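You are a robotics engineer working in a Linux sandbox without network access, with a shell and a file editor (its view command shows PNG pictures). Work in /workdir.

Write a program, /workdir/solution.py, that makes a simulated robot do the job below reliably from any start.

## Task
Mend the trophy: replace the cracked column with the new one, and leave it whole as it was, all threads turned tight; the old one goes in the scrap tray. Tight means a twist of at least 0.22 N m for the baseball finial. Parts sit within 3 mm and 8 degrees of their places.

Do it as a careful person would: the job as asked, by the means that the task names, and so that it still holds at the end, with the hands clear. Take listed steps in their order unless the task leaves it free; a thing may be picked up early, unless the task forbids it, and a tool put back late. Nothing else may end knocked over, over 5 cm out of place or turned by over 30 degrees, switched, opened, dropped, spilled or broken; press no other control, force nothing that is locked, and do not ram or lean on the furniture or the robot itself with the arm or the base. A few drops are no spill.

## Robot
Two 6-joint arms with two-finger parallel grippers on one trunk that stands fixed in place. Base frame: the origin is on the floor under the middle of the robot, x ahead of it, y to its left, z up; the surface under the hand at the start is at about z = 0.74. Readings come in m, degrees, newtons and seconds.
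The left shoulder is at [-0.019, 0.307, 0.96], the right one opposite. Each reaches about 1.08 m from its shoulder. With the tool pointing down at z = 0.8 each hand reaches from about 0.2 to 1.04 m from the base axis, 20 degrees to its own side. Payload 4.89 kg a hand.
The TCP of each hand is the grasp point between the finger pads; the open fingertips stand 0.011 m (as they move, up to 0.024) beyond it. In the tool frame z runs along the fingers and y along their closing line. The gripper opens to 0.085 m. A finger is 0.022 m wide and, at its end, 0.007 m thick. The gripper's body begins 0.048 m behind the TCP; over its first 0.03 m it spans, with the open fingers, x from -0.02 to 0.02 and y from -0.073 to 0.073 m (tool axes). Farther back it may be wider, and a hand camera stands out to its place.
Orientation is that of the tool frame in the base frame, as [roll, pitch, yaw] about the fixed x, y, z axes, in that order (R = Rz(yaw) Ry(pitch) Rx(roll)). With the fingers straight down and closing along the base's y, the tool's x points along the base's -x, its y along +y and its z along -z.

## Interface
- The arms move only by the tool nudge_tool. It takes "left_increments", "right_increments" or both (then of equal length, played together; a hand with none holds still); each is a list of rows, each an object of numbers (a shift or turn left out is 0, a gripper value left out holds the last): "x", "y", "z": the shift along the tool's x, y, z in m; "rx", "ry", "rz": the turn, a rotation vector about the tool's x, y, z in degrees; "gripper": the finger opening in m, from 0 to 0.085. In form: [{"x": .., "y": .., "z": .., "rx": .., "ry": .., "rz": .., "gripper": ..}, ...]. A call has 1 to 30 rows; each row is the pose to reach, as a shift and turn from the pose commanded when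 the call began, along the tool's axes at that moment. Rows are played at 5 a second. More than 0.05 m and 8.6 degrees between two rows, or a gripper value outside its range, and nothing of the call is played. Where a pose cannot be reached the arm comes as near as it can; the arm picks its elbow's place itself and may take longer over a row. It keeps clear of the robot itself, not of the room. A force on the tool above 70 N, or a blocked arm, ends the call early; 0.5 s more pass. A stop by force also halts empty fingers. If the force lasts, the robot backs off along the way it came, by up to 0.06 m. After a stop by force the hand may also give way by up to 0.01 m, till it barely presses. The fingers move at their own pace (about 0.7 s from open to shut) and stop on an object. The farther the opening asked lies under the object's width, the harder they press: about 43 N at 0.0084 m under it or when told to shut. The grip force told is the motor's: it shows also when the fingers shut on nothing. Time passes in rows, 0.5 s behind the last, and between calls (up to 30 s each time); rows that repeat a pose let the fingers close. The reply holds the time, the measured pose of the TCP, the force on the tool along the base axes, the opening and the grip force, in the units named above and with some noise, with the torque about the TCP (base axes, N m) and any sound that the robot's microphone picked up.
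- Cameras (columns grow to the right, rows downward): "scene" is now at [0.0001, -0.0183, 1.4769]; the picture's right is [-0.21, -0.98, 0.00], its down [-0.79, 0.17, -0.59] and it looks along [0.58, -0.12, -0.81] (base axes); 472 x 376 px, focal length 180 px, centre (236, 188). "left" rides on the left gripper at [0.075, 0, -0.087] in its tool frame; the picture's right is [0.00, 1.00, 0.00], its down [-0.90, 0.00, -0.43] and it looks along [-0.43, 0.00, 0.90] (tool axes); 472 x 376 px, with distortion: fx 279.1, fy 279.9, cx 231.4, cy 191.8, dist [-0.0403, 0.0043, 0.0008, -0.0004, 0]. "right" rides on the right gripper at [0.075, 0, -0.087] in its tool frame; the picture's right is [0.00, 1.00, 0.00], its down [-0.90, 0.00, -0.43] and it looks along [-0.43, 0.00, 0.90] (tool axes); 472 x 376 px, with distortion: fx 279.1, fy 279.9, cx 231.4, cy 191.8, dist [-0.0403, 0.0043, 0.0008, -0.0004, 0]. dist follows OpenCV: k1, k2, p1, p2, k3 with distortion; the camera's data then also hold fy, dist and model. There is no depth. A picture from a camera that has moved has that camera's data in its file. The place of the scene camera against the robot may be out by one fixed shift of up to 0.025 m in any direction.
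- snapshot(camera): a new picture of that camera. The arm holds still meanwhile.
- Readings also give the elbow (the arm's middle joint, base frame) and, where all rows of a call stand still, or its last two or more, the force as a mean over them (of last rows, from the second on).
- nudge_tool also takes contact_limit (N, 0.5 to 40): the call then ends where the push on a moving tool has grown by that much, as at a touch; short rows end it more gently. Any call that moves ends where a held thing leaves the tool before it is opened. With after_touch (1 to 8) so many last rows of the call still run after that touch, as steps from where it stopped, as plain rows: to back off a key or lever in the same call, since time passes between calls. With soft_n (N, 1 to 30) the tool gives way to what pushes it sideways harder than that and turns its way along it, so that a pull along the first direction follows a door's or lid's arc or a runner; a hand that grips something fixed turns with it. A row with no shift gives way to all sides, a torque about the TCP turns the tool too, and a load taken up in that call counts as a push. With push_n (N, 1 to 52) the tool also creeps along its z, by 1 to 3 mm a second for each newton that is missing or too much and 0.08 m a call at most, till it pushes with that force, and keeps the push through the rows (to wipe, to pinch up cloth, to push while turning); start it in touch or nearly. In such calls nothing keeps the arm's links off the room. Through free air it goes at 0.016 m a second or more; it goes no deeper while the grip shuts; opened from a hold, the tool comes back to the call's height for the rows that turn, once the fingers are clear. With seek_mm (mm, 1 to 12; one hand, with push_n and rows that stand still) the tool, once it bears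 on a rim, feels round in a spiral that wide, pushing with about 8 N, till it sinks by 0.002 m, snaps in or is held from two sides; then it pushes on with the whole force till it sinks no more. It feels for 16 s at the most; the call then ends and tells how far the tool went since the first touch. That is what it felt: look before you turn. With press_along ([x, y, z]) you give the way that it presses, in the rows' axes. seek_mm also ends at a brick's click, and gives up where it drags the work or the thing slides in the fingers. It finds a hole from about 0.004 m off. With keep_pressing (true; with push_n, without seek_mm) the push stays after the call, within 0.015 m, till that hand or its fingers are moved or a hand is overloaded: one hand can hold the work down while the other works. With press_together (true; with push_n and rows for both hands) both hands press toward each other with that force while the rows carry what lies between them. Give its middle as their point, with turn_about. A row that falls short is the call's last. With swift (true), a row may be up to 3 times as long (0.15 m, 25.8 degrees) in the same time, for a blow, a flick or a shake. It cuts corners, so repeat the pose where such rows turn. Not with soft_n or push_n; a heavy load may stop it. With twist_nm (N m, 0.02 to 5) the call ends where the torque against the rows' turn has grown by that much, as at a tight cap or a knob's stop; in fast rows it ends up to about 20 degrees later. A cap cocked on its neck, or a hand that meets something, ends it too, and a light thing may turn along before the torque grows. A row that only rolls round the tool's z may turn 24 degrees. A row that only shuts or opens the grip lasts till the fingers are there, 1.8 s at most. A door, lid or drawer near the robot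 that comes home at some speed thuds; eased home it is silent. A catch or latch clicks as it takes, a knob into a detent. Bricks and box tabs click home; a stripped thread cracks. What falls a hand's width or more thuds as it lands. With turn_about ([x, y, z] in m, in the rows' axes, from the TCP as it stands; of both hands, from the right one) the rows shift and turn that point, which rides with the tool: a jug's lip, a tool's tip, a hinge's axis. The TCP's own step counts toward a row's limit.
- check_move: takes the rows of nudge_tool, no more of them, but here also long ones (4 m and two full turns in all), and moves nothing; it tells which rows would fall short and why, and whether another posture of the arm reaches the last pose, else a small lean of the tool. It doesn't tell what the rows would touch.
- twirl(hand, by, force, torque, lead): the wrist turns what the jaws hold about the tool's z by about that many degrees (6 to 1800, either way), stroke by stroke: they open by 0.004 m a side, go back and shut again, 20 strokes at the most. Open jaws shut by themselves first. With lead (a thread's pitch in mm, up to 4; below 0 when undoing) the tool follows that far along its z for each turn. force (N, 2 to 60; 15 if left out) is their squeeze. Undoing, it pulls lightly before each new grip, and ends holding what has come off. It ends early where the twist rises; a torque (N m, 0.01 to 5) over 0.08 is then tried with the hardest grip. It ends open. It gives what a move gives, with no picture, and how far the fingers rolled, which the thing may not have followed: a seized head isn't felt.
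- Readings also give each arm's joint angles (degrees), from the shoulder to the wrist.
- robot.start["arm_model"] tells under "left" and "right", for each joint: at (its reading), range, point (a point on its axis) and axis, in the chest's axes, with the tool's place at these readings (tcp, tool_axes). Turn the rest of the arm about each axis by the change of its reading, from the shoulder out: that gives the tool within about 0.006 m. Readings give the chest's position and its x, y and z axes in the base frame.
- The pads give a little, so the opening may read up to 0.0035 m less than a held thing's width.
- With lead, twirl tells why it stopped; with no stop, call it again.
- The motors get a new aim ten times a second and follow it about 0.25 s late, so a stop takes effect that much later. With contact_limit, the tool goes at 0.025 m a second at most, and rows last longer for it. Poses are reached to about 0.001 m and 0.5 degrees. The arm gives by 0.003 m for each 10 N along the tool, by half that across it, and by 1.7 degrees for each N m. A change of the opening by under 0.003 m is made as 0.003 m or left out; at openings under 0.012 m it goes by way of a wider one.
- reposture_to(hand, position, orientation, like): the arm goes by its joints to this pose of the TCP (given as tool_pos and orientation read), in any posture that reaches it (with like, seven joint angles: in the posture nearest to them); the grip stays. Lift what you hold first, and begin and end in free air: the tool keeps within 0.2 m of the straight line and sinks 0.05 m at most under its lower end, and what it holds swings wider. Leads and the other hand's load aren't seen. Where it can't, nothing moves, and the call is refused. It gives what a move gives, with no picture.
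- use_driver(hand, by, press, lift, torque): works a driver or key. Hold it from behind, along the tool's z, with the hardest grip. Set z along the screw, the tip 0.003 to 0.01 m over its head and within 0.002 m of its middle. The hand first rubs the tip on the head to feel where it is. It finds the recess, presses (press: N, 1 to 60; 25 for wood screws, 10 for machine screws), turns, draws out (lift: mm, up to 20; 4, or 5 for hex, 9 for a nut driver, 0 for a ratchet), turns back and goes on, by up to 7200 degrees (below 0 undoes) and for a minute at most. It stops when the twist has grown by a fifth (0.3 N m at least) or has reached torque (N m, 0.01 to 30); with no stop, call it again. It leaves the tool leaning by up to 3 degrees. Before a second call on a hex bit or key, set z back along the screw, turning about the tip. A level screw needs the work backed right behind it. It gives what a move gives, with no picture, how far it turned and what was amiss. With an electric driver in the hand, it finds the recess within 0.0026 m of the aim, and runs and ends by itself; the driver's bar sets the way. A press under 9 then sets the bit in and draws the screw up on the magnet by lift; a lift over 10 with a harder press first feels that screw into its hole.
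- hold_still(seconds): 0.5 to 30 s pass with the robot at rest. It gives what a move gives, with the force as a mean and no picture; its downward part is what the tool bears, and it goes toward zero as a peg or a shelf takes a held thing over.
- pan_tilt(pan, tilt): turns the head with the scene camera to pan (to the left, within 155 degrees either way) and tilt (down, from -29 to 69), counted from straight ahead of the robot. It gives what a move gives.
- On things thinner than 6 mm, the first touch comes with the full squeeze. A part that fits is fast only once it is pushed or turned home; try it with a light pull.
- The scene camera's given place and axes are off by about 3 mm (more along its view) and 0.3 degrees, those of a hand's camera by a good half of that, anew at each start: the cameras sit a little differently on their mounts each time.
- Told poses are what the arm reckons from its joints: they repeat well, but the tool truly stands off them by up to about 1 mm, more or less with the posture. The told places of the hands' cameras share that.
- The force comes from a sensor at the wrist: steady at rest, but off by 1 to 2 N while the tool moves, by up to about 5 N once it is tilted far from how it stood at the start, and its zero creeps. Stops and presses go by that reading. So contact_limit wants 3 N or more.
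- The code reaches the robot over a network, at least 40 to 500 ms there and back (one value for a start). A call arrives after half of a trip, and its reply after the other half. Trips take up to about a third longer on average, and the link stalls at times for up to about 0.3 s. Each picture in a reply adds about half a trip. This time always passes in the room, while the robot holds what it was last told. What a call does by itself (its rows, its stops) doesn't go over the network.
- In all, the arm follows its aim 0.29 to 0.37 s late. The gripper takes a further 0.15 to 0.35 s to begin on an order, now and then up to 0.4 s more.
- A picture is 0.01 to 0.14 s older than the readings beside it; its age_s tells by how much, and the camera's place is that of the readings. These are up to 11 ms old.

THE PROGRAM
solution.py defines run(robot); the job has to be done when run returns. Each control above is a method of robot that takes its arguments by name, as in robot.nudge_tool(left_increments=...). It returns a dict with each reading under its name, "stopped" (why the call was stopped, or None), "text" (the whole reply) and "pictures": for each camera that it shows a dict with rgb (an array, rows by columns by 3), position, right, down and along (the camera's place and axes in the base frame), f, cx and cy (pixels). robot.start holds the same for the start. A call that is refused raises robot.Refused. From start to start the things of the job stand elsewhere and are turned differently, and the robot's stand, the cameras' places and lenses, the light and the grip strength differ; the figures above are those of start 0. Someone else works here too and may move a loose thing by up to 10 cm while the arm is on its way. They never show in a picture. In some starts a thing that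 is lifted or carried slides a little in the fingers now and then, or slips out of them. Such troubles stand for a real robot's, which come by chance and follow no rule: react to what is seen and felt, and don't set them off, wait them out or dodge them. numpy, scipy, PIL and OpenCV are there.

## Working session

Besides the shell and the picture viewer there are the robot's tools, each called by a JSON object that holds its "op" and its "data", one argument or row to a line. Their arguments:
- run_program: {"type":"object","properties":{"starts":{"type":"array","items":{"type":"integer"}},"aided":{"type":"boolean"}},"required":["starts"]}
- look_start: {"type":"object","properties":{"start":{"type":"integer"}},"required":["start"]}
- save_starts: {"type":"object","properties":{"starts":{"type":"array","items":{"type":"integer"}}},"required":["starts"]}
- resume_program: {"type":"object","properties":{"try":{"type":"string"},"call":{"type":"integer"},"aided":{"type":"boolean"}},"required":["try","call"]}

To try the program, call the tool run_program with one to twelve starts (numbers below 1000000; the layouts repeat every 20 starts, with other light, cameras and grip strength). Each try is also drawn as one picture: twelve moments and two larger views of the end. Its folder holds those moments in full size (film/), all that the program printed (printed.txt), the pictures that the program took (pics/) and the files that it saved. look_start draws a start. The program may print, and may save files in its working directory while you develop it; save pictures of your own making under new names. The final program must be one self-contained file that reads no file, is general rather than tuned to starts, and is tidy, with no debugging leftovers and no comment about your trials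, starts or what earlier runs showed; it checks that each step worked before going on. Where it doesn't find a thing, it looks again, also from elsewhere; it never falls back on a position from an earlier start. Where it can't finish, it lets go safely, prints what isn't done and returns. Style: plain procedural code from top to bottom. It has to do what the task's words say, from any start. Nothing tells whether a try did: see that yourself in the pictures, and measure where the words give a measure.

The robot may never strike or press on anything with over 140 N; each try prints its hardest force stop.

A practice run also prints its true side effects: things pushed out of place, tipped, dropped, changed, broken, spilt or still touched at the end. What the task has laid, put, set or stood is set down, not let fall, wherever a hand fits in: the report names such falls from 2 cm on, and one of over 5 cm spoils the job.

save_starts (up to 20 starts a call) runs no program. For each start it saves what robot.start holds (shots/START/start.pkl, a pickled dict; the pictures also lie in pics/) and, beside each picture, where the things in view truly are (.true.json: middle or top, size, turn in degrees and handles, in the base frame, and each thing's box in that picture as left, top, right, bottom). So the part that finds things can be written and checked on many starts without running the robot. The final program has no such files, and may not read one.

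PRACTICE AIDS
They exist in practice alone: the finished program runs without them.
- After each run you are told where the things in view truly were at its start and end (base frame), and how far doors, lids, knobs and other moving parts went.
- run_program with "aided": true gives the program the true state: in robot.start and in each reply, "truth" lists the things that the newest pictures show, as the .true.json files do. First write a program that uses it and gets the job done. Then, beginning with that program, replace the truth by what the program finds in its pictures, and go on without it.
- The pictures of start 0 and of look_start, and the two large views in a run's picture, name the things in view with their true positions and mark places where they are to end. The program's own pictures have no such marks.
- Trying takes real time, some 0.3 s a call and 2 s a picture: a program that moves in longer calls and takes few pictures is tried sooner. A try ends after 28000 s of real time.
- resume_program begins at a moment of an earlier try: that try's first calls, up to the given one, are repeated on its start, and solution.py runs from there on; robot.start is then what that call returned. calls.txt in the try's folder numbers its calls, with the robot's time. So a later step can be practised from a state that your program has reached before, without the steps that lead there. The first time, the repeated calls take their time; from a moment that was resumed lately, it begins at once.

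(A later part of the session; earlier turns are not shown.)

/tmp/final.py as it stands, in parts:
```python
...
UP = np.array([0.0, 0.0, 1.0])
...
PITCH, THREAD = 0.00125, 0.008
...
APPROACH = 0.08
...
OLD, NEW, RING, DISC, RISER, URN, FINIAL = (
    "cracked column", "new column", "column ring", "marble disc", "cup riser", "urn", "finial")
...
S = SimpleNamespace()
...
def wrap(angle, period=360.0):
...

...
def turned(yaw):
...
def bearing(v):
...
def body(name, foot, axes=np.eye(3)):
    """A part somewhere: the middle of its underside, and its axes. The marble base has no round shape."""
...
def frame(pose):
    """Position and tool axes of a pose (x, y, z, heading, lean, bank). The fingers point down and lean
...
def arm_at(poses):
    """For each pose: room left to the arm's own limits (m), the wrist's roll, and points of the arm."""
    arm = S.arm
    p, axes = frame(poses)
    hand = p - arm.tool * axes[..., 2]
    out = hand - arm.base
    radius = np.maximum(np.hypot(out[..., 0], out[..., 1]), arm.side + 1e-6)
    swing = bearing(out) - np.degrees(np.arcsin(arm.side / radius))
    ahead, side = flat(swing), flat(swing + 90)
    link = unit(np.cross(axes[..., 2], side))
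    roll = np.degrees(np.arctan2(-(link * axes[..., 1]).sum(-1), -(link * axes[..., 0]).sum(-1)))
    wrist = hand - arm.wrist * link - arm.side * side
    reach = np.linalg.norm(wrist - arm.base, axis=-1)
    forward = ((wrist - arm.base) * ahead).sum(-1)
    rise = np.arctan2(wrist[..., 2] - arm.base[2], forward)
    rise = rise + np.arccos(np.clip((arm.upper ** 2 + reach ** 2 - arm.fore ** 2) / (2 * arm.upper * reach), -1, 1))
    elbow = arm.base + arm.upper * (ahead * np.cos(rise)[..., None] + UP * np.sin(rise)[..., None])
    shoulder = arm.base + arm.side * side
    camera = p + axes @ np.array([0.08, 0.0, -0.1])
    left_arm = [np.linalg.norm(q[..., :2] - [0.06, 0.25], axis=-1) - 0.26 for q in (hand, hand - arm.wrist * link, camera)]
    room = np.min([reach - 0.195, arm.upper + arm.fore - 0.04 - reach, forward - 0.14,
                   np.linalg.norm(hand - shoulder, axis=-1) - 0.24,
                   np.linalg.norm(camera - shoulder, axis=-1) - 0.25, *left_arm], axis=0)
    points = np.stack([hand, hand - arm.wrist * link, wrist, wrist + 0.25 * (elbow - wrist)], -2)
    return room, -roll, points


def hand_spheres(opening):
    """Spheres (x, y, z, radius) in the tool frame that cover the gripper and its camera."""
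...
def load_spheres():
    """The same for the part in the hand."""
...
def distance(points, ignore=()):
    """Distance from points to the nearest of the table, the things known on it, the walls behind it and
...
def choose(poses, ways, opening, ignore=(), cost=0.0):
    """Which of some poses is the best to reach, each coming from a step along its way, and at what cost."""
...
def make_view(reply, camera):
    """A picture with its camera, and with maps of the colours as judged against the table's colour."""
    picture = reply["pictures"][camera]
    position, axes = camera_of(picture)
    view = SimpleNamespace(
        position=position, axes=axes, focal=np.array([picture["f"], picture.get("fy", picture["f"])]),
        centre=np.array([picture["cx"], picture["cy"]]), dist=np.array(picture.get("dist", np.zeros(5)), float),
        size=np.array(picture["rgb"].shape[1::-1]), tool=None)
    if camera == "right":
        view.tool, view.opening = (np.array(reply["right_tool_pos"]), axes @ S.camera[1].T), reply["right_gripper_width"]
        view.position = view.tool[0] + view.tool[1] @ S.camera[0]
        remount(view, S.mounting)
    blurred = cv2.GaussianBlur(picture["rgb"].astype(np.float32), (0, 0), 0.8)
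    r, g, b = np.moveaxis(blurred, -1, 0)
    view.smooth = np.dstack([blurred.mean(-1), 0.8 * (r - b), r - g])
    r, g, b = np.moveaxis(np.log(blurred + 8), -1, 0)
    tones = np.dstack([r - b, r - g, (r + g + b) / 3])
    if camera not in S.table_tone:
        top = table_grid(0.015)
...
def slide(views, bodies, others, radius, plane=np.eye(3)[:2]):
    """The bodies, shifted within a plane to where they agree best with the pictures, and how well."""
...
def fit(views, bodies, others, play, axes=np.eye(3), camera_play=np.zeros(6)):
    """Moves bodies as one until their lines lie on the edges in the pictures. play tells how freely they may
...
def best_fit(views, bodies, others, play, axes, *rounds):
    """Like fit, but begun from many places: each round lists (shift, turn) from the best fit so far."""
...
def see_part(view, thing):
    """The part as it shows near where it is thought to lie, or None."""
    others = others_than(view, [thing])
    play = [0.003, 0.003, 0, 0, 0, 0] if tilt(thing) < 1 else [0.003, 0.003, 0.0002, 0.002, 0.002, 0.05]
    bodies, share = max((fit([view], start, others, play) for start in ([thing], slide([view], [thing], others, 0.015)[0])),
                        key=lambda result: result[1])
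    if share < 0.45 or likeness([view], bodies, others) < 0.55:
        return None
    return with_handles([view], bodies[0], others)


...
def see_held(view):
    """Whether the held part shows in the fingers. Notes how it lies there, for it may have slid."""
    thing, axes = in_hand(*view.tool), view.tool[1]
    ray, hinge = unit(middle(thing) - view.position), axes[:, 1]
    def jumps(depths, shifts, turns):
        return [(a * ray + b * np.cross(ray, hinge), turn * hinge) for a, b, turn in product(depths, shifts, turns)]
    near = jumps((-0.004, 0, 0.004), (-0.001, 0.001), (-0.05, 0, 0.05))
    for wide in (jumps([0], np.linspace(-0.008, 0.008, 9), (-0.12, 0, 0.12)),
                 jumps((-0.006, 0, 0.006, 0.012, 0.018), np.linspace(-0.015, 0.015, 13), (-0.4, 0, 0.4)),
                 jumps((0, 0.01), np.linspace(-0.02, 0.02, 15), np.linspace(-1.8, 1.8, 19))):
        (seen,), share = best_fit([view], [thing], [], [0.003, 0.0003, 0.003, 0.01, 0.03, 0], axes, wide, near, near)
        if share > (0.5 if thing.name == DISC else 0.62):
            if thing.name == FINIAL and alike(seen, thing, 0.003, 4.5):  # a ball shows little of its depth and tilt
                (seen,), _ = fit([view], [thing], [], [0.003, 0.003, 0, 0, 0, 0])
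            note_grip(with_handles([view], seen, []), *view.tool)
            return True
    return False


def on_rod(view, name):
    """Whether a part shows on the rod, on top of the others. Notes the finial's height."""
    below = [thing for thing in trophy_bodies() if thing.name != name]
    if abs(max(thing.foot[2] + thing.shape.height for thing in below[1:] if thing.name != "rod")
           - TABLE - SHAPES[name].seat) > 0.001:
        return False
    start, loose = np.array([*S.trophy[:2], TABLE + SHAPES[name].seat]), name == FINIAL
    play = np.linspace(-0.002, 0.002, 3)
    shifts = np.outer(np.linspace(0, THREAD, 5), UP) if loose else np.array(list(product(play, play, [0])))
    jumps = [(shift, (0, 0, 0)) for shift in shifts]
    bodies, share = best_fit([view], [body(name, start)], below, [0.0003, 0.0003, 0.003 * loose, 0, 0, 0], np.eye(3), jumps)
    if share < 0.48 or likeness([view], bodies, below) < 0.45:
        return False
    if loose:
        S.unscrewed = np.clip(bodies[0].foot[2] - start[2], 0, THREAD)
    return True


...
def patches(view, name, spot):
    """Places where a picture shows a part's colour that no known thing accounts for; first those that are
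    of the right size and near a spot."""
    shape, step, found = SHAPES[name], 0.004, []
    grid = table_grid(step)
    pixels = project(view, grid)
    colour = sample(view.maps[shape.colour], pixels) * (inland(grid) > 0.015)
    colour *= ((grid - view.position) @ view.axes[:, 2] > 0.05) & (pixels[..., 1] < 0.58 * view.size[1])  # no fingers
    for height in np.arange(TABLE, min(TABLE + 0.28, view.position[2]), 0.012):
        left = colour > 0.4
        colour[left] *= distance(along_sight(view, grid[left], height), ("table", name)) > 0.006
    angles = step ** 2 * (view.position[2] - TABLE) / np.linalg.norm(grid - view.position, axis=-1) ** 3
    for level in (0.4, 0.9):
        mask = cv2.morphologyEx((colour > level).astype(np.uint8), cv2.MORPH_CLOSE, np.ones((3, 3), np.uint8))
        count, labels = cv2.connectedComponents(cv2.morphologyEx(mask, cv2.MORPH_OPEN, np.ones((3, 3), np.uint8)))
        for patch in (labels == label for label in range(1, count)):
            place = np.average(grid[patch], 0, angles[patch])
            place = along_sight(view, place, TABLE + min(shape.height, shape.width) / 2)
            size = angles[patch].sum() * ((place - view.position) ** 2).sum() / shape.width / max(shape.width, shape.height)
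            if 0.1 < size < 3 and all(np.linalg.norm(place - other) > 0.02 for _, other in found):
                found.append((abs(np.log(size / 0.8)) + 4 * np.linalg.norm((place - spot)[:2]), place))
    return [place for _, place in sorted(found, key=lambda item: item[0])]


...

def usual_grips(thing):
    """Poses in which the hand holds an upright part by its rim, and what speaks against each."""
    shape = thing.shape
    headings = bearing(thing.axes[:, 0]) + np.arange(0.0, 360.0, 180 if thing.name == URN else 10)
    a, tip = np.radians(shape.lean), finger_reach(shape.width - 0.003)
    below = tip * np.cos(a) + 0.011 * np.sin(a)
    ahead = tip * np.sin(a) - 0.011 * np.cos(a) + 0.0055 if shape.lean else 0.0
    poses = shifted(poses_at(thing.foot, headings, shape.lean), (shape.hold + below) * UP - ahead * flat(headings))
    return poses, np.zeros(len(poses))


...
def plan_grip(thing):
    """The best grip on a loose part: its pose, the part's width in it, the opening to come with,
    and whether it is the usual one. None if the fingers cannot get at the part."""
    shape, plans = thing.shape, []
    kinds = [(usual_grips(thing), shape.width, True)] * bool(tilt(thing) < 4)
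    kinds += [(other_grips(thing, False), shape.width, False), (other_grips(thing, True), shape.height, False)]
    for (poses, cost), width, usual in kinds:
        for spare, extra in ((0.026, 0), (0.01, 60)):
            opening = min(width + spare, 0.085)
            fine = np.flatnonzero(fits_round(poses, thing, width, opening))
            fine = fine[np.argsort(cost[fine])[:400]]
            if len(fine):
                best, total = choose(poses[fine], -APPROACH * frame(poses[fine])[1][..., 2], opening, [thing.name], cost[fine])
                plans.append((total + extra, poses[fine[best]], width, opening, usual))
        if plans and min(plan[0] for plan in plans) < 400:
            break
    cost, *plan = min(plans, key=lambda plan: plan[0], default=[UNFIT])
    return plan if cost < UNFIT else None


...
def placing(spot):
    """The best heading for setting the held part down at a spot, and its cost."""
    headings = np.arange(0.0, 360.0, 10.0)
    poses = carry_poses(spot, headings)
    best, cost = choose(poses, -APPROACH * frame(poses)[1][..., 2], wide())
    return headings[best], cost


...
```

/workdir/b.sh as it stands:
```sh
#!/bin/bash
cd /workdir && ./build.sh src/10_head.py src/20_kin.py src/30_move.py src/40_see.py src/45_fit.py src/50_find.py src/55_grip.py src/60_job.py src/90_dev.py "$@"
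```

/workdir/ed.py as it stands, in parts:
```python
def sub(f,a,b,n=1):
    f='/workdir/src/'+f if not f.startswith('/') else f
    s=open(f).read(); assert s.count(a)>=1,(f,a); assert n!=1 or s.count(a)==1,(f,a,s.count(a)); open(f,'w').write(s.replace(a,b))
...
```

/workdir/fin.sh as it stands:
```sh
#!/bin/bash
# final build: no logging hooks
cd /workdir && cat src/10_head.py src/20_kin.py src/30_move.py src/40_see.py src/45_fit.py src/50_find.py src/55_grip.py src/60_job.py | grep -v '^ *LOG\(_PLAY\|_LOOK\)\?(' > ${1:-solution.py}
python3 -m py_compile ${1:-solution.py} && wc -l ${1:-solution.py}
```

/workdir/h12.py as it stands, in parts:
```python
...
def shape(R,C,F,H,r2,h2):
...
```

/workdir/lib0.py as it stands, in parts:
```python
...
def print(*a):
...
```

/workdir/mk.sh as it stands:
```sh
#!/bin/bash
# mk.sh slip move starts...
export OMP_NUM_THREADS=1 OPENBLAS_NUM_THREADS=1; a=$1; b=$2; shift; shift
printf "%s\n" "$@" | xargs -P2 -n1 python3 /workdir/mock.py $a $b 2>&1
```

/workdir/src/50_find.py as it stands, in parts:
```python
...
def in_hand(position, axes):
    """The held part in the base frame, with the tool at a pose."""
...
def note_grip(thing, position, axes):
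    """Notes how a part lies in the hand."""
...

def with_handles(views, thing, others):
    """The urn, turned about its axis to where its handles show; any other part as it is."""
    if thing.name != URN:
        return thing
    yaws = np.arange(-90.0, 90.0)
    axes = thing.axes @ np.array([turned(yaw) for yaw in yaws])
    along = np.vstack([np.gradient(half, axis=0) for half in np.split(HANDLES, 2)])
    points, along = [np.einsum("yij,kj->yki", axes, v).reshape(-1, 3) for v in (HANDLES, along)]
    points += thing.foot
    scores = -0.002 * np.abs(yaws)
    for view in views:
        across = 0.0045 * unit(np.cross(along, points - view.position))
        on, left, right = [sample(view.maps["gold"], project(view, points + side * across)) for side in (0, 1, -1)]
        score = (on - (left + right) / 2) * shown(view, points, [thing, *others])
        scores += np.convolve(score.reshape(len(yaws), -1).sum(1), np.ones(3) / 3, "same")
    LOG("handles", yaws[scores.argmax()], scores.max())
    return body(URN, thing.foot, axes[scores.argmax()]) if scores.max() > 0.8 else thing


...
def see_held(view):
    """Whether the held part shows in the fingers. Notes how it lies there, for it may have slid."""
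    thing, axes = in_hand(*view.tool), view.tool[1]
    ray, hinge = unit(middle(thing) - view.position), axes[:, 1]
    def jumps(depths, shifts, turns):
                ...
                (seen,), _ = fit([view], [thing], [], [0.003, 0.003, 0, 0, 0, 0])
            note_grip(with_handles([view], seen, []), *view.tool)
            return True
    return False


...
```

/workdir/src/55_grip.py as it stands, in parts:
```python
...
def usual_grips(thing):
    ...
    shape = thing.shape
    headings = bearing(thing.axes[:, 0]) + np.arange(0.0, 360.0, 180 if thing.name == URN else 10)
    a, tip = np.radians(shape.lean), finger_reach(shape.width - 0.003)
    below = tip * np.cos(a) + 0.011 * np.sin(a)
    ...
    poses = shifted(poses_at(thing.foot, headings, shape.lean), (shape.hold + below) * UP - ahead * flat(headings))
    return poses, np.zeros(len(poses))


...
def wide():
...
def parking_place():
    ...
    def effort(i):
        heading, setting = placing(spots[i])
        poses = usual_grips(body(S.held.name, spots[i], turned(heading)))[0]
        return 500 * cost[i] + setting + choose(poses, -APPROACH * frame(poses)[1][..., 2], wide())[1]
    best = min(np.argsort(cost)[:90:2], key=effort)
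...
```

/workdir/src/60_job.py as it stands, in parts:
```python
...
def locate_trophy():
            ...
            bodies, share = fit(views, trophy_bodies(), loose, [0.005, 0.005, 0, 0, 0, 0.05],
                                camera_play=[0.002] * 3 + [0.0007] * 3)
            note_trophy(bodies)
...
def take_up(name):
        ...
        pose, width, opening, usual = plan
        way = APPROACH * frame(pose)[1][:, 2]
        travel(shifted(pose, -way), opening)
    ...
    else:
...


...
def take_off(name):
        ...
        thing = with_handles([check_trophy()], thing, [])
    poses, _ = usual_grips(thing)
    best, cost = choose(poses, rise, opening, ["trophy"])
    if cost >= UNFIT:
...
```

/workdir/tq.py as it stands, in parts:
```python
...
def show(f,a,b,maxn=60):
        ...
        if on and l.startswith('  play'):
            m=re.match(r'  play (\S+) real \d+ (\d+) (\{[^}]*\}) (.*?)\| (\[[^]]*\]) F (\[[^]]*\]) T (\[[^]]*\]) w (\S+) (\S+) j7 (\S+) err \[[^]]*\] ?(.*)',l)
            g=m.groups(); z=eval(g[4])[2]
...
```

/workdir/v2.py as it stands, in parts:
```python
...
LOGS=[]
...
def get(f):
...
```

```bash
cd /workdir; python3 - <<'E'
from ed import *
import re
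sub('20_kin.py','''    left_arm = [np.linalg.norm(q[..., :2] - [0.06, 0.25], axis=-1) - 0.26 for q in (hand, hand - arm.wrist * link, camera)]
''','''    knuckle = hand - arm.wrist * link
    left_arm = [np.linalg.norm(q[..., :2] - [0.06, 0.25], axis=-1) - 0.26 for q in (hand, knuckle, camera)]
''')
sub('20_kin.py','np.stack([hand, hand - arm.wrist * link, wrist,','np.stack([hand, knuckle, wrist,')
sub('40_see.py','''        view.tool, view.opening = (np.array(reply["right_tool_pos"]), axes @ S.camera[1].T), reply["right_gripper_width"]
''','''        view.tool = np.array(reply["right_tool_pos"]), axes @ S.camera[1].T
        view.opening = reply["right_gripper_width"]
''')
sub('50_find.py','''    bodies, share = max((fit([view], start, others, play) for start in ([thing], slide([view], [thing], others, 0.015)[0])),
                        key=lambda result: result[1])
''','''    starts = [thing], slide([view], [thing], others, 0.015)[0]
    bodies, share = max((fit([view], start, others, play) for start in starts), key=lambda result: result[1])
''')
sub('50_find.py','''    play = np.linspace(-0.002, 0.002, 3)
    shifts = np.outer(np.linspace(0, THREAD, 5), UP) if loose else np.array(list(product(play, play, [0])))
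    jumps = [(shift, (0, 0, 0)) for shift in shifts]
    bodies, share = best_fit([view], [body(name, start)], below, [0.0003, 0.0003, 0.003 * loose, 0, 0, 0], np.eye(3), jumps)
''','''    aside = np.linspace(-0.002, 0.002, 3)
    shifts = np.outer(np.linspace(0, THREAD, 5), UP) if loose else np.array(list(product(aside, aside, [0])))
    jumps, play = [(shift, (0, 0, 0)) for shift in shifts], [0.0003, 0.0003, 0.003 * loose, 0, 0, 0]
    bodies, share = best_fit([view], [body(name, start)], below, play, np.eye(3), jumps)
''')
sub('50_find.py','''            size = angles[patch].sum() * ((place - view.position) ** 2).sum() / shape.width / max(shape.width, shape.height)
''','''            area = angles[patch].sum() * ((place - view.position) ** 2).sum()
            size = area / (shape.width * max(shape.width, shape.height))
''')
sub('55_grip.py','''                best, total = choose(poses[fine], -APPROACH * frame(poses[fine])[1][..., 2], opening, [thing.name], cost[fine])
''','''                best, total = choose(poses[fine], way_back(poses[fine]), opening, [thing.name], cost[fine])
''')
sub('55_grip.py','-APPROACH * frame(poses)[1][..., 2]','way_back(poses)',2)
sub('55_grip.py','''def usual_grips(thing):''','''def way_back(poses):
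    """The step from each pose back to where the hand's straight approach to it begins."""
    return -APPROACH * frame(poses)[1][..., 2]


def usual_grips(thing):''')
sub('60_job.py','way = APPROACH * frame(pose)[1][:, 2]','way = -way_back(pose)')
for f in ('45_fit.py','50_find.py'):
    p='/workdir/src/'+f; s=open(p).read(); s=re.sub(r'\bplay\b','leeway',s).replace('camera_play','camera_leeway'); open(p,'w').write(s)
sub('60_job.py','camera_play','camera_leeway')
sub('50_find.py','for wide in (jumps','for first in (jumps'); sub('50_find.py','axes, wide, near, near)','axes, first, near, near)')
E
./fin.sh /tmp/final.py; python3 lint.py /tmp/final.py;  awk 'length>120{print FILENAME": "FNR": "$0}' /tmp/final.py; ./b.sh; ./mk.sh 0.002 0.002 7 8
```

```text
1727 /tmp/final.py
unused top ['run']
lathe shadows {'seat'}
S attrs never read set()
1783 solution.py
8 OK sim 647 calls 275 pics 75 cpu 47 room 0.007 gap 0.003 204 |  | done 
7 FAIL sim 574 calls 220 pics 85 cpu 53 room -0.025 gap 0.003 228 | 503:ROLL -177 -169; 504:ROLL -177 -177; 505:ROLL -177 -177; 506:ROLL -177 -177; 506:ROLL -177 -177; 506:ROLL -177 -177; 506:ROLL -177 -177; 506:ROLL -177 -177; 507:ROLL -177 -177; 507:ROLL -177 -177; 507:ROLL -177 -177; 507:ROLL -177 -177; 507:ROLL -177 -177; 508:ROLL -177 -177; 508:ROLL -177 -177; 508:ROLL -177 -177; 508:ROLL -177 -177; 508:ROLL -177 -177; 509:ROLL -177 -177; 509:ROLL -177 -177; 509:ROLL -177 -177; 510:ROLL -177 -177; 510:ROLL -177 -177; 510:ROLL -177 -177; 511:ROLL -177 -177; 511:ROLL -177 -177; 511:ROLL -177 -177; 511:ROLL -177 -177; 511:ROLL -177 -177; 512:ROLL -177 -177;  | urn's handles do not lie along the base. hand cannot get at the urn. hand cannot get at the urn. hand cannot get at the urn. hand cannot get at the urn. hand cannot get at the urn. hand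 cannot get at the urn. hand cannot get at the urn. hand cannot get at the urn. Stopped: the hand cannot get at the urn. Not done: mounting the finial, the last tightening and check. 
```

```bash
cd /workdir; grep -v "^MOCK ROLL\|^      |" /tmp/mock/7/log.txt | awk '/STEP mount urn/{p=1} p' | head -62 | sed -E 's/ F \[.* w / w /; s/ err .*//; s/\{[^}]*\}//g; s/([0-9]\.[0-9]{3})[0-9]+/\1/g' | cut -c1-170
```

```text
STEP mount urn
plan_grip urn 15.7 [0.5, -0.1, 0.8, 60.0, 0.0, 0.0] 0.056 0.082 True
route 22 0
  play 483.4 take_up.travel 22   | [0.458, -0.095, 0.861] [60.0, 0.0, 0.0] w 0.082 j7 -35.9
LOOK 063_take_up.check_loose_right_none real 43 cpu 43
see_part urn [-0.011, -0.014, -0.0] 0.999 1.954
handles 0.0 13.1
  play 485.0 take_up.shift_by 2   | [0.458, -0.095, 0.829] [60.0, 0.0, 0.0] w 0.082 j7 -35.9
  play 488.4 feel.shift_by 13   | [0.458, -0.095, 0.781] [60.0, 0.0, 0.0] w 0.082 j7 -35.9
LOOK 064_take_up.check_loose_right_none real 44 cpu 43
see_part urn [0.014, -0.069, -0.0] 0.975 1.914
handles 0.0 11.0
  play 490.0 grasp.close_to 2   | [0.458, -0.095, 0.781] [60.0, 0.0, 0.0] w 0.054 j7 -35.9
  play 491.8 take_up.shift_by 5   | [0.458, -0.095, 0.821] [60.0, 0.0, 0.0] w 0.054 j7 -35.9
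LOOK 065_fetch.take_up_right_urn real 44 cpu 44
see_held urn [-0.364, 0.001, 0.724] [-0.005, 0.264, 0.0] 0.967
handles 0.0 11.0
route 31 0.000
  play 499.0 bring_over_rod.travel 30   | [0.352, -0.349, 1.037] [126.3, 0.3, -0.0] w 0.054 j7 -139.3
  play 500.0 bring_over_rod.travel 1   | [0.346, -0.362, 1.037] [129.7, 0.3, -0.0] w 0.054 j7 -145.9
LOOK 066_bring_over_rod.check_trophy_right_urn real 44 cpu 44
see_trophy [-0.233, 0.308] -56.2 0.777 1.580
see_held urn [-0.024, 0.006, 0.003] [-0.109, -0.019, 0.000] 0.955
handles -1.0 7.4
route 3 0
  play 501.8 bring_over_rod.travel 3   | [0.350, -0.320, 1.017] [124.8, 0.2, -0.1] w 0.054 j7 -132.0
LOOK 067_put_on.bring_over_rod_right_urn real 45 cpu 45
see_held urn [-0.018, -0.015, 0.055] [0.058, -0.009, -0.000] 0.958
handles -45.0 2.130
route 6 0
  play 504.2 bring_over_rod.travel 6   | [0.350, -0.320, 1.017] [169.8, 0.2, -0.1] w 0.054 j7 -176.8
LOOK 068_put_on.bring_over_rod_right_urn real 46 cpu 46
see_held urn [0.010, 0.008, -0.037] [-0.010, 0.034, 0.0] 0.938
handles -2.0 2.134
  play 505.8 trim.shift_by 2   | [0.350, -0.320, 1.005] [169.8, 0.2, -0.1] w 0.054 j7 -176.8
  play 510.2 feel.shift_by 18   | [0.350, -0.320, 0.988] [169.8, 0.2, -0.1] w 0.054 j7 -176.8
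probe [0.0, 0.0, 0.0] [0.0, -0.0, -13.0]
  play 513.2 feel.shift_by 11   | [0.350, -0.320, 0.947] [169.8, 0.2, -0.1] w 0.054 j7 -176.8
  play 515.0 feel.shift_by 6   | [0.350, -0.320, 0.939] [169.8, 0.2, -0.1] w 0.054 j7 -176.8
  play 516.0 put_on.open_to 1   | [0.350, -0.320, 0.939] [169.8, 0.2, -0.1] w 0.082 j7 -176.8
  play 517.8 put_on.shift_by 5   | [0.350, -0.320, 1.025] [169.8, 0.2, -0.1] w 0.082 j7 -176.8
LOOK 069_check_seated.check_trophy_right_none real 47 cpu 47
see_trophy [-0.062, 0.072] -56.2 0.801 1.557
on_rod urn [-0.412, 0.028, -0.0] 0.869 1.515
handles 46.0 5.9
TROUBLE the urn's handles do not lie along the base
STEP regroup urn
route 14 0
  play 521.8 look_at.travel 14   | [0.361, -0.387, 1.027] [100.0, 20.0, -0.0] w 0.085 j7 -135.3
LOOK 070_regroup.look_at_right_none real 47 cpu 47
see_trophy [0.087, 0.094] -56.1 0.820 1.678
on_rod urn [0.406, 0.535, -0.0] 0.891 1.533
STEP clear_away urn
route 5 0
  play 524.0 take_off.travel 5   | [0.35, -0.319, 1.015] [128.5, -0.0, 0.0] w 0.082 j7 -135.3
LOOK 071_take_off.check_trophy_right_none real 48 cpu 48
see_trophy [-0.104, -0.028] -56.1 0.793 1.607
handles 44.0 5.8
TROUBLE the hand cannot get at the urn
STEP regroup urn
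route 11 0
  play 527.4 look_at.travel 11   | [0.361, -0.387, 1.027] [100.0, 20.0, -0.0] w 0.085 j7 -135.3
```

```bash
cd /workdir; python3 - <<'E'
from ed import *
sub('55_grip.py','''    headings = bearing(thing.axes[:, 0]) + np.arange(0.0, 360.0, 180 if thing.name == URN else 10)
''','''    turns = np.arange(0.0, 360.0, 10)
    askew = np.abs(wrap(turns, 180)) * (thing.name == URN)  # the urn's handles belong between the fingers
    headings, askew = bearing(thing.axes[:, 0]) + turns[askew < 35], askew[askew < 35]
''')
sub('55_grip.py','''    return poses, np.zeros(len(poses))
''','''    return poses, 12 * askew
''')
sub('55_grip.py','''        poses = usual_grips(body(S.held.name, spots[i], turned(heading)))[0]
        return 500 * cost[i] + setting + choose(poses, way_back(poses), wide())[1]''','''        poses, taking = usual_grips(body(S.held.name, spots[i], turned(heading)))
        return 500 * cost[i] + setting + choose(poses, way_back(poses), wide(), cost=taking)[1]''')
sub('60_job.py','''    poses, _ = usual_grips(thing)
    best, cost = choose(poses, rise, opening, ["trophy"])''','''    poses, cost = usual_grips(thing)
    best, cost = choose(poses, rise, opening, ["trophy"], cost)''')
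sub('50_find.py','''def with_handles(views, thing, others):
    """The urn, turned about its axis to where its handles show; any other part as it is."""''','''def with_handles(views, thing, others, trust=0.002):
    """The urn, turned about its axis to where its handles show; any other part as it is.
    trust tells how much a degree of turning counts against a sighting."""''')
sub('50_find.py','scores = -0.002 * np.abs(yaws)','scores = -trust * np.abs(yaws)')
sub('50_find.py','note_grip(with_handles([view], seen, []), *view.tool)','note_grip(with_handles([view], seen, [], 0.12), *view.tool)')
E
./b.sh; ./mk.sh 0.002 0.002 7 12; cat > h15.py <<'E'
from v2 import *
out=[]
for f in sorted(glob.glob('runs/017_start*/*_urn.pkl')):
    v=get(f)
    if URN not in v.T: continue
    LOGS.clear(); see_held(v); h=[l for l in LOGS if l[0]=='handles']
    out.append('%+.0f(%.0f)'%(wrap(bearing(in_hand(*v.tool).axes[:,0])-v.T[URN]['yaw'],180),h[-1][2] if h else -9))
print(' '.join(out))
E
python3 h15.py
```

```text
1786 solution.py
7 OK sim 746 calls 305 pics 93 cpu 55 room -0.025 gap -0.007 386 | 303:MOVED finial [0.054 0.021 0.   ]; 348:SLIP new column; 348:landed new column [ 0.417 -0.265  0.761] 90 | new column slipped out of the fingers. finial is not where it was. done 
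12 OK sim 819 calls 335 pics 114 cpu 73 room 0.005 gap 0.003 220 | 290:MOVED column ring [-0.048 -0.061  0.   ]; 388:SLIP column ring; 388:landed column ring [0.32  0.072 0.746] 0; 441:MOVED marble disc [ 0.059 -0.04   0.   ]; 548:SLIP urn; 548:landed urn [ 0.518 -0.277  0.772] 120; 586:set down tilted urn 35; 658:MOVED finial [-0.012 -0.005  0.   ] | column ring is not where it was. column ring slipped out of the fingers. marble disc is not where it was. urn slipped out of the fingers. urn does not stand where it was set down. done 
-1(4) -0(11) -0(11) -0(10) -1(4) +1(6) +1(10) +0(10) -1(9) -2(6) -1(4) -2(9) -1(8) -2(8) -1(4) -1(4) -1(10) +0(10) +0(10) -0(5) -0(4) -1(11) -1(11) -0(9) -0(5) -1(4) -0(11) -0(11) -2(8) -2(3) -1(3) +1(10) +1(10) -0(8) -3(3) -1(4) -0(10) +1(10) -0(9) -2(4) -1(3) +0(10) -0(11) -0(9) -1(3) -1(4) -0(10) +1(11) +1(10) +1(4) +1(6) +0(9) +0(9) +1(8) +1(7) +0(5) +0(11) -1(11) +1(10) +0(4) +1(2) -0(10) -0(10) -0(9) -1(3) -2(7) -1(11) -0(11) -1(9) -1(6) -1(6) -0(10) -0(10) -2(9) -2(7)
```

```bash
cd /workdir; grep -v "^      |" /tmp/mock/7/log.txt | awk '/^  play/{t=$2} t>368 && t<396' | sed -E 's/ F \[.* w / w /; s/ err .*//; s/\{[^}]*\}//g; s/([0-9]\.[0-9]{3})[0-9]+/\1/g' | cut -c1-150
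```

```text
  play 370.7 take_up.travel 13   | [0.445, -0.199, 0.820] [68.5, -49.9, 2.1] w 0.067 j7 -30.4
LOOK 047_take_up.check_loose_right_none real 30 cpu 30
see_part new column [0.008, 0.250, -0.226] 0.870 1.98
  play 372.3 take_up.shift_by 2   | [0.435, -0.222, 0.799] [68.5, -49.9, 2.1] w 0.067 j7 -31.8
  play 375.5 feel.shift_by 12   | [0.421, -0.256, 0.768] [68.5, -49.9, 2.1] w 0.067 j7 -34.0
LOOK 048_take_up.check_loose_right_none real 30 cpu 31
see_part new column [-0.105, -0.276, -0.518] 0.919 1.998
  play 377.1 grasp.close_to 2   | [0.421, -0.256, 0.768] [68.5, -49.9, 2.1] w 0.039 j7 -34.0
  play 378.9 take_up.shift_by 5   | [0.421, -0.256, 0.808] [68.5, -49.9, 2.1] w 0.039 j7 -34.0
LOOK 049_fetch.take_up_right_new-column real 30 cpu 31
see_held new column [-0.280, -0.019, 0.536] [-0.017, 0.901, 0.013] 0.873
route 15 0.001
  play 383.1 set_down.travel 15   | [0.525, -0.320, 0.824] [140.0, 40.8, -0.1] w 0.039 j7 -159.4
LOOK 050_fetch.set_down_right_new-column real 32 cpu 32
see_held new column [-0.004, -0.006, 0.030] [0.020, -0.014, -0.017] 0.908
MOCK slide
  play 384.5 fetch.set_down 1   | [0.525, -0.320, 0.804] [140.0, 40.8, -0.1] w 0.039 j7 -159.3
  play 386.7 feel.shift_by 7   | [0.525, -0.320, 0.782] [140.0, 40.8, -0.1] w 0.039 j7 -159.3
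  play 387.7 set_down.open_to 1   | [0.525, -0.320, 0.782] [140.0, 40.8, -0.1] w 0.067 j7 -159.3
  play 389.5 set_down.shift_by 5   | [0.565, -0.354, 0.842] [140.0, 40.8, -0.1] w 0.067 j7 -161.1
LOOK 051_fetch.set_down_right_none real 32 cpu 33
see_part new column [0.047, -0.084, -0.0] 0.905 1.998
plan_grip new column 16.1 [0.5, -0.3, 0.8, 140.0, 35.0, 0.0] 0.041 0.067 True
route 1 0
  play 390.9 take_up.travel 1   | [0.561, -0.350, 0.865] [140.0, 35.0, 0.0] w 0.067 j7 -158.8
LOOK 052_take_up.check_loose_right_none real 33 cpu 33
see_part new column [-0.054, 0.014, -0.0] 0.848 1.999
  play 392.5 take_up.shift_by 2   | [0.547, -0.339, 0.839] [140.0, 35.0, 0.0] w 0.067 j7 -158.1
  play 395.9 feel.shift_by 13   | [0.526, -0.321, 0.800] [140.0, 35.0, 0.0] w 0.067 j7 -157.0
LOOK 053_take_up.check_loose_right_none real 33 cpu 33
see_part new column [0.04, -0.002, -0.0] 0.966 1.960
```

```bash
cd /workdir; cat > h16.py <<'E'
from v2 import *
v=get(glob.glob('/tmp/mock/7/050*.pkl')[0])
pose=np.array([0.525,-0.320,0.782,140,40.8,0]); p,a=frame(pose)
print(S.leaflet,S.trophy,{k:b.foot.round(3) for k,b in S.loose.items()})
sp=hand_spheres(0.039); print((distance(p+sp[:,:3]@a.T,['table'])-sp[:,3]).round(3)); print(arm_at(pose)[2].round(3),(distance(arm_at(pose)[2])-0.068).round(3))
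sp=load_spheres(); print((distance(p+sp[:,:3]@a.T,['table'])-sp[:,3]).min())
E
python3 h16.py
```

```text
[  0.77896594  -0.27951086 -90.        ] [  0.35021235  -0.32027054 -56.09689724] {'finial': array([ 0.539, -0.435,  0.74 ]), 'urn': array([ 0.459, -0.095,  0.74 ]), 'cup riser': array([ 0.519, -0.575,  0.74 ]), 'marble disc': array([ 0.579, -0.194,  0.74 ]), 'column ring': array([ 0.439, -0.674,  0.74 ]), 'cracked column': array([0.418, 0.094, 0.744])}
[0.071 0.074 0.077 0.079 0.068 0.047 0.037 0.078 0.081 0.079 0.081 0.076
 0.08  0.097 0.057 0.059 0.079 0.091 0.045 0.061]
[[ 0.646 -0.422  0.965]
 [ 0.569 -0.403  1.026]
 [ 0.538 -0.534  1.026]
 [ 0.474 -0.518  1.099]] [0.069 0.166 0.184 0.202]
0.079264933772026
```

{"op": "run_program", "data": {
  "starts": [48,49,50,51,52,53,54,55,56,57,58,59]
}}

```text
start 48: the program ran to its end; ended at 874 s after 382 calls; force stops 0; side effects: none; picture: runs/019_start48/film.png
truly, at the start (base frame, m): trophy base middle [0.536, -0.069, 0.849], turned -122.0 degrees; new column middle [0.368, -0.292, 0.775], turned 115.0 degrees; column ring middle [0.536, -0.069, 0.853], turned -122.0 degrees; marble disc middle [0.536, -0.069, 0.866], turned -122.0 degrees; cup riser middle [0.536, -0.069, 0.886], turned -122.0 degrees; trophy urn middle [0.536, -0.069, 0.923], turned -122.0 degrees; baseball finial middle [0.536, -0.069, 0.971], turned -122.0 degrees; cracked column middle [0.536, -0.069, 0.812], turned -122.0 degrees; scrap top [0.46, 0.19, 0.744], turned -90.0 degrees; scrap tray middle [0.46, 0.19, 0.755], turned -90.0 degrees
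truly, at the end (base frame, m): trophy base middle [0.535, -0.07, 0.849], turned -130.0 degrees; new column middle [0.534, -0.07, 0.812], turned 137.0 degrees; column ring middle [0.534, -0.07, 0.853], turned -102.0 degrees; marble disc middle [0.534, -0.07, 0.866], turned -136.0 degrees; cup riser middle [0.535, -0.07, 0.886], turned -145.0 degrees; trophy urn middle [0.534, -0.07, 0.923], turned -130.0 degrees; baseball finial middle [0.535, -0.07, 0.971], turned 30.0 degrees; cracked column middle [0.462, 0.189, 0.779], turned -73.0 degrees; scrap top [0.46, 0.19, 0.744], turned -90.0 degrees; trophy leaflet middle [0.813, -0.052, 0.873], turned -79.0 degrees
The trophy is mended, and the cracked column is in the scrap tray.

start 49: the program ran to its end; ended at 758 s after 363 calls; force stops 0; side effects: none; picture: runs/019_start49/film.png
truly, at the start (base frame, m): trophy base middle [0.518, -0.105, 0.849], turned -113.0 degrees; new column middle [0.335, -0.24, 0.775], turned 63.0 degrees; column ring middle [0.518, -0.105, 0.853], turned -113.0 degrees; marble disc middle [0.518, -0.105, 0.866], turned -113.0 degrees; cup riser middle [0.518, -0.105, 0.886], turned -113.0 degrees; trophy urn middle [0.518, -0.105, 0.923], turned -113.0 degrees; baseball finial middle [0.518, -0.105, 0.971], turned -113.0 degrees; cracked column middle [0.518, -0.105, 0.812], turned -113.0 degrees; scrap top [0.46, 0.24, 0.744], turned -90.0 degrees; trophy leaflet middle [0.706, -0.129, 0.873], turned -89.0 degrees
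truly, at the end (base frame, m): trophy base middle [0.518, -0.104, 0.849], turned -113.0 degrees; new column middle [0.518, -0.104, 0.812], turned 122.0 degrees; marble disc middle [0.518, -0.104, 0.866], turned -88.0 degrees; cup riser middle [0.518, -0.104, 0.886], turned -119.0 degrees; trophy urn middle [0.518, -0.104, 0.923], turned -113.0 degrees; baseball finial middle [0.518, -0.104, 0.971], turned 51.0 degrees; cracked column middle [0.463, 0.241, 0.779], turned -68.0 degrees; scrap top [0.46, 0.24, 0.744], turned -90.0 degrees; trophy leaflet middle [0.706, -0.129, 0.873], turned -89.0 degrees
The trophy is mended, and the cracked column is in the scrap tray.

start 50: the program ran to its end; ended at 763 s after 357 calls; force stops 0; side effects: none; picture: runs/019_start50/film.png
truly, at the start (base frame, m): trophy base middle [0.544, -0.128, 0.849], turned -113.0 degrees; new column middle [0.44, -0.25, 0.775], turned -77.0 degrees; column ring middle [0.544, -0.128, 0.853], turned -113.0 degrees; marble disc middle [0.544, -0.128, 0.866], turned -113.0 degrees; cup riser middle [0.544, -0.128, 0.886], turned -113.0 degrees; trophy urn middle [0.544, -0.128, 0.923], turned -113.0 degrees; baseball finial middle [0.544, -0.128, 0.971], turned -113.0 degrees; cracked column middle [0.544, -0.128, 0.812], turned -113.0 degrees; scrap top [0.51, 0.29, 0.744], turned -90.0 degrees
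truly, at the end (base frame, m): trophy base middle [0.543, -0.127, 0.849], turned -113.0 degrees; new column middle [0.543, -0.127, 0.812], turned -49.0 degrees; column ring middle [0.543, -0.127, 0.853], turned -99.0 degrees; marble disc middle [0.543, -0.127, 0.866], turned -109.0 degrees; cup riser middle [0.543, -0.127, 0.886], turned -119.0 degrees; trophy urn middle [0.544, -0.127, 0.923], turned -113.0 degrees; baseball finial middle [0.543, -0.127, 0.971], turned 58.0 degrees; cracked column middle [0.512, 0.292, 0.779], turned -69.0 degrees; scrap top [0.51, 0.29, 0.744], turned -90.0 degrees; trophy leaflet middle [0.834, -0.004, 0.873], turned -89.0 degrees
The trophy is mended, and the cracked column is in the scrap tray.

start 51: the program ran to its end; ended at 738 s after 369 calls; force stops 0; side effects: none; picture: runs/019_start51/film.png
truly, at the start (base frame, m): trophy base middle [0.383, -0.188, 0.849], turned -15.0 degrees; new column middle [0.473, -0.419, 0.775], turned 163.0 degrees; column ring middle [0.383, -0.188, 0.853], turned -15.0 degrees; marble disc middle [0.383, -0.188, 0.866], turned -15.0 degrees; cup riser middle [0.383, -0.188, 0.886], turned -15.0 degrees; trophy urn middle [0.383, -0.188, 0.923], turned -15.0 degrees; baseball finial middle [0.383, -0.188, 0.971], turned -15.0 degrees; cracked column middle [0.383, -0.188, 0.812], turned -15.0 degrees; scrap top [0.41, 0.19, 0.744], turned -90.0 degrees
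truly, at the end (base frame, m): trophy base middle [0.381, -0.188, 0.849], turned -10.0 degrees; new column middle [0.381, -0.188, 0.812], turned -157.0 degrees; marble disc middle [0.382, -0.188, 0.866], turned 25.0 degrees; cup riser middle [0.381, -0.188, 0.886], turned 0.0 degrees; trophy urn middle [0.382, -0.188, 0.923], turned -10.0 degrees; baseball finial middle [0.381, -0.188, 0.971], turned -176.0 degrees; cracked column middle [0.412, 0.192, 0.779], turned 133.0 degrees; scrap top [0.41, 0.19, 0.744], turned -90.0 degrees; trophy leaflet middle [0.654, -0.145, 0.873], turned -101.0 degrees
Mishap: the marble disc slipped out of the fingers.
The trophy is mended, and the cracked column is in the scrap tray.

start 52: the program ran to its end; ended at 745 s after 361 calls; force stops 0; side effects: none; picture: runs/019_start52/film.png
truly, at the start (base frame, m): trophy base middle [0.431, -0.166, 0.849], turned -86.0 degrees; new column middle [0.543, -0.147, 0.775], turned -153.0 degrees; marble disc middle [0.431, -0.166, 0.866], turned -86.0 degrees; cup riser middle [0.431, -0.166, 0.886], turned -86.0 degrees; trophy urn middle [0.431, -0.166, 0.923], turned -86.0 degrees; baseball finial middle [0.431, -0.166, 0.971], turned -86.0 degrees; cracked column middle [0.431, -0.166, 0.812], turned -86.0 degrees; scrap top [0.467, 0.046, 0.744], turned -166.0 degrees
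truly, at the end (base frame, m): trophy base middle [0.429, -0.165, 0.849], turned -86.0 degrees; new column middle [0.429, -0.166, 0.812], turned 156.0 degrees; marble disc middle [0.43, -0.165, 0.866], turned -84.0 degrees; cup riser middle [0.429, -0.165, 0.886], turned -93.0 degrees; trophy urn middle [0.429, -0.165, 0.923], turned -86.0 degrees; baseball finial middle [0.429, -0.165, 0.971], turned 84.0 degrees; cracked column middle [0.47, 0.045, 0.779], turned -87.0 degrees; scrap top [0.467, 0.046, 0.744], turned -166.0 degrees; trophy leaflet middle [0.74, -0.133, 0.873], turned -73.0 degrees; scrap tray middle [0.467, 0.046, 0.755], turned -166.0 degrees
The trophy is mended, and the cracked column is in the scrap tray.

start 53: the program ran to its end; ended at 853 s after 353 calls; force stops 0; side effects: none; picture: runs/019_start53/film.png
truly, at the start (base frame, m): trophy base middle [0.399, -0.188, 0.849], turned -132.0 degrees; new column middle [0.383, -0.331, 0.775], turned -154.0 degrees; column ring middle [0.399, -0.188, 0.853], turned -132.0 degrees; marble disc middle [0.399, -0.188, 0.866], turned -132.0 degrees; cup riser middle [0.399, -0.188, 0.886], turned -132.0 degrees; trophy urn middle [0.399, -0.188, 0.923], turned -132.0 degrees; baseball finial middle [0.399, -0.188, 0.971], turned -132.0 degrees; cracked column middle [0.399, -0.188, 0.812], turned -132.0 degrees; scrap top [0.41, 0.19, 0.744], turned -90.0 degrees
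truly, at the end (base frame, m): trophy base middle [0.399, -0.188, 0.849], turned -133.0 degrees; new column middle [0.4, -0.189, 0.812], turned -161.0 degrees; marble disc middle [0.399, -0.189, 0.866], turned -120.0 degrees; cup riser middle [0.399, -0.189, 0.886], turned -131.0 degrees; trophy urn middle [0.399, -0.189, 0.923], turned -134.0 degrees; baseball finial middle [0.399, -0.188, 0.971], turned 15.0 degrees; cracked column middle [0.414, 0.19, 0.779], turned -63.0 degrees; scrap top [0.41, 0.19, 0.744], turned -90.0 degrees; trophy leaflet middle [0.66, -0.268, 0.873], turned -76.0 degrees
The trophy is mended, and the cracked column is in the scrap tray.

start 54: the program ran to its end; ended at 743 s after 380 calls; force stops 0; side effects: none; picture: runs/019_start54/film.png
truly, at the start (base frame, m): trophy base middle [0.52, -0.25, 0.849], turned -134.0 degrees; new column middle [0.472, -0.516, 0.775], turned -25.0 degrees; column ring middle [0.52, -0.25, 0.853], turned -134.0 degrees; marble disc middle [0.52, -0.25, 0.866], turned -134.0 degrees; cup riser middle [0.52, -0.25, 0.886], turned -134.0 degrees; trophy urn middle [0.52, -0.25, 0.923], turned -134.0 degrees; baseball finial middle [0.52, -0.25, 0.971], turned -134.0 degrees; cracked column middle [0.52, -0.25, 0.812], turned -134.0 degrees; scrap top [0.46, 0.14, 0.744], turned -90.0 degrees; scrap tray middle [0.46, 0.14, 0.755], turned -90.0 degrees
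truly, at the end (base frame, m): trophy base middle [0.519, -0.25, 0.849], turned -137.0 degrees; new column middle [0.519, -0.249, 0.812], turned 32.0 degrees; column ring middle [0.519, -0.25, 0.853], turned -114.0 degrees; marble disc middle [0.519, -0.249, 0.866], turned -116.0 degrees; cup riser middle [0.52, -0.25, 0.886], turned -143.0 degrees; trophy urn middle [0.519, -0.249, 0.923], turned -138.0 degrees; baseball finial middle [0.519, -0.25, 0.971], turned 70.0 degrees; cracked column middle [0.462, 0.141, 0.779], turned -70.0 degrees; scrap top [0.46, 0.14, 0.744], turned -90.0 degrees; trophy leaflet middle [0.767, -0.218, 0.873], turned -105.0 degrees
Mishap: the marble disc slipped out of the fingers.
The trophy is mended, and the cracked column is in the scrap tray.

start 55: the program ran to its end; ended at 853 s after 373 calls; force stops 0; side effects: none; picture: runs/019_start55/film.png
truly, at the start (base frame, m): trophy base middle [0.605, -0.171, 0.849], turned -110.0 degrees; new column middle [0.473, -0.172, 0.775], turned -80.0 degrees; column ring middle [0.605, -0.171, 0.853], turned -110.0 degrees; marble disc middle [0.605, -0.171, 0.866], turned -110.0 degrees; cup riser middle [0.605, -0.171, 0.886], turned -110.0 degrees; trophy urn middle [0.605, -0.171, 0.923], turned -110.0 degrees; baseball finial middle [0.605, -0.171, 0.971], turned -110.0 degrees; cracked column middle [0.605, -0.171, 0.812], turned -110.0 degrees; scrap top [0.46, 0.14, 0.744], turned -90.0 degrees
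truly, at the end (base frame, m): trophy base middle [0.604, -0.169, 0.849], turned -112.0 degrees; new column middle [0.604, -0.169, 0.812], turned -83.0 degrees; column ring middle [0.604, -0.169, 0.853], turned -152.0 degrees; marble disc middle [0.604, -0.169, 0.866], turned -122.0 degrees; cup riser middle [0.604, -0.169, 0.886], turned -98.0 degrees; trophy urn middle [0.604, -0.169, 0.923], turned -114.0 degrees; baseball finial middle [0.604, -0.169, 0.971], turned 40.0 degrees; cracked column middle [0.463, 0.139, 0.779], turned -9.0 degrees; scrap top [0.46, 0.14, 0.744], turned -90.0 degrees; trophy leaflet middle [0.84, -0.301, 0.873], turned -87.0 degrees
Mishap: the column ring is not where it was.
The trophy is mended, and the cracked column is in the scrap tray.

start 56: the program ran to its end; ended at 860 s after 374 calls; force stops 0; side effects: none; picture: runs/019_start56/film.png
truly, at the start (base frame, m): trophy base middle [0.528, -0.223, 0.849], turned -115.0 degrees; new column middle [0.389, -0.073, 0.775], turned 6.0 degrees; column ring middle [0.528, -0.223, 0.853], turned -115.0 degrees; marble disc middle [0.528, -0.223, 0.866], turned -115.0 degrees; cup riser middle [0.528, -0.223, 0.886], turned -115.0 degrees; trophy urn middle [0.528, -0.223, 0.923], turned -115.0 degrees; baseball finial middle [0.528, -0.223, 0.971], turned -115.0 degrees; cracked column middle [0.528, -0.223, 0.812], turned -115.0 degrees; scrap top [0.41, 0.19, 0.744], turned -90.0 degrees
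truly, at the end (base frame, m): trophy base middle [0.529, -0.222, 0.849], turned -117.0 degrees; new column middle [0.528, -0.222, 0.812], turned -7.0 degrees; column ring middle [0.529, -0.222, 0.853], turned -81.0 degrees; marble disc middle [0.529, -0.222, 0.866], turned -81.0 degrees; cup riser middle [0.529, -0.222, 0.886], turned -142.0 degrees; trophy urn middle [0.529, -0.222, 0.923], turned -118.0 degrees; baseball finial middle [0.529, -0.222, 0.971], turned 63.0 degrees; cracked column middle [0.413, 0.191, 0.779], turned -50.0 degrees; scrap top [0.41, 0.19, 0.744], turned -90.0 degrees; trophy leaflet middle [0.761, -0.15, 0.873], turned -101.0 degrees
Mishap: the cup riser is not where it was.
The trophy is mended, and the cracked column is in the scrap tray.

start 57: the program ran to its end; ended at 773 s after 393 calls; force stops 0; side effects: none; picture: runs/019_start57/film.png
truly, at the start (base frame, m): trophy base middle [0.552, -0.211, 0.849], turned -127.0 degrees; new column middle [0.41, -0.066, 0.775], turned -139.0 degrees; column ring middle [0.552, -0.211, 0.853], turned -127.0 degrees; marble disc middle [0.552, -0.211, 0.866], turned -127.0 degrees; cup riser middle [0.552, -0.211, 0.886], turned -127.0 degrees; trophy urn middle [0.552, -0.211, 0.923], turned -127.0 degrees; baseball finial middle [0.552, -0.211, 0.971], turned -127.0 degrees; cracked column middle [0.552, -0.211, 0.812], turned -127.0 degrees; scrap top [0.41, 0.19, 0.744], turned -90.0 degrees
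truly, at the end (base frame, m): trophy base middle [0.552, -0.21, 0.849], turned -129.0 degrees; new column middle [0.553, -0.21, 0.812], turned -160.0 degrees; column ring middle [0.553, -0.21, 0.853], turned -133.0 degrees; marble disc middle [0.553, -0.21, 0.866], turned -133.0 degrees; cup riser middle [0.553, -0.21, 0.886], turned -122.0 degrees; trophy urn middle [0.552, -0.21, 0.923], turned -131.0 degrees; baseball finial middle [0.552, -0.21, 0.971], turned -116.0 degrees; cracked column middle [0.413, 0.19, 0.779], turned -54.0 degrees; scrap top [0.41, 0.19, 0.744], turned -90.0 degrees; trophy leaflet middle [0.778, -0.04, 0.873], turned -94.0 degrees
Mishap: the finial slipped out of the fingers.
The trophy is mended, and the cracked column is in the scrap tray.

start 58: the program ran to its end; ended at 704 s after 358 calls; force stops 0; side effects: none; picture: runs/019_start58/film.png
truly, at the start (base frame, m): trophy base middle [0.56, -0.208, 0.849], turned -76.0 degrees; new column middle [0.518, -0.348, 0.775], turned -22.0 degrees; column ring middle [0.56, -0.208, 0.853], turned -76.0 degrees; marble disc middle [0.56, -0.208, 0.866], turned -76.0 degrees; cup riser middle [0.56, -0.208, 0.886], turned -76.0 degrees; trophy urn middle [0.56, -0.208, 0.923], turned -76.0 degrees; baseball finial middle [0.56, -0.208, 0.971], turned -76.0 degrees; cracked column middle [0.56, -0.208, 0.812], turned -76.0 degrees; scrap top [0.46, 0.14, 0.744], turned -90.0 degrees; scrap tray middle [0.46, 0.14, 0.755], turned -90.0 degrees
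truly, at the end (base frame, m): trophy base middle [0.56, -0.208, 0.849], turned -76.0 degrees; new column middle [0.56, -0.209, 0.812], turned -58.0 degrees; column ring middle [0.56, -0.208, 0.853], turned -95.0 degrees; marble disc middle [0.561, -0.208, 0.866], turned -40.0 degrees; cup riser middle [0.56, -0.209, 0.886], turned -69.0 degrees; trophy urn middle [0.561, -0.208, 0.923], turned -76.0 degrees; baseball finial middle [0.56, -0.208, 0.971], turned 149.0 degrees; cracked column middle [0.462, 0.138, 0.779], turned -10.0 degrees; scrap top [0.46, 0.14, 0.744], turned -90.0 degrees; trophy leaflet middle [0.811, -0.166, 0.873], turned -75.0 degrees
Mishap: the marble disc slipped out of the fingers.
The trophy is mended, and the cracked column is in the scrap tray.

start 59: the program ran to its end; ended at 799 s after 373 calls; force stops 0; side effects: none; picture: runs/019_start59/film.png
truly, at the start (base frame, m): trophy base middle [0.476, -0.239, 0.849], turned -86.0 degrees; new column middle [0.433, -0.485, 0.775], turned -95.0 degrees; column ring middle [0.476, -0.239, 0.853], turned -86.0 degrees; marble disc middle [0.476, -0.239, 0.866], turned -86.0 degrees; cup riser middle [0.476, -0.239, 0.886], turned -86.0 degrees; trophy urn middle [0.476, -0.239, 0.923], turned -86.0 degrees; baseball finial middle [0.476, -0.239, 0.971], turned -86.0 degrees; cracked column middle [0.476, -0.239, 0.812], turned -86.0 degrees; scrap top [0.51, 0.14, 0.744], turned -90.0 degrees; scrap tray middle [0.51, 0.14, 0.755], turned -90.0 degrees
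truly, at the end (base frame, m): trophy base middle [0.476, -0.238, 0.849], turned -86.0 degrees; new column middle [0.476, -0.238, 0.812], turned -52.0 degrees; column ring middle [0.476, -0.238, 0.853], turned -80.0 degrees; marble disc middle [0.476, -0.238, 0.866], turned -90.0 degrees; cup riser middle [0.476, -0.238, 0.886], turned -79.0 degrees; trophy urn middle [0.476, -0.238, 0.923], turned -85.0 degrees; baseball finial middle [0.476, -0.238, 0.971], turned 69.0 degrees; cracked column middle [0.514, 0.143, 0.779], turned -18.0 degrees; scrap top [0.51, 0.14, 0.744], turned -90.0 degrees
The trophy is mended, and the cracked column is in the scrap tray.
```

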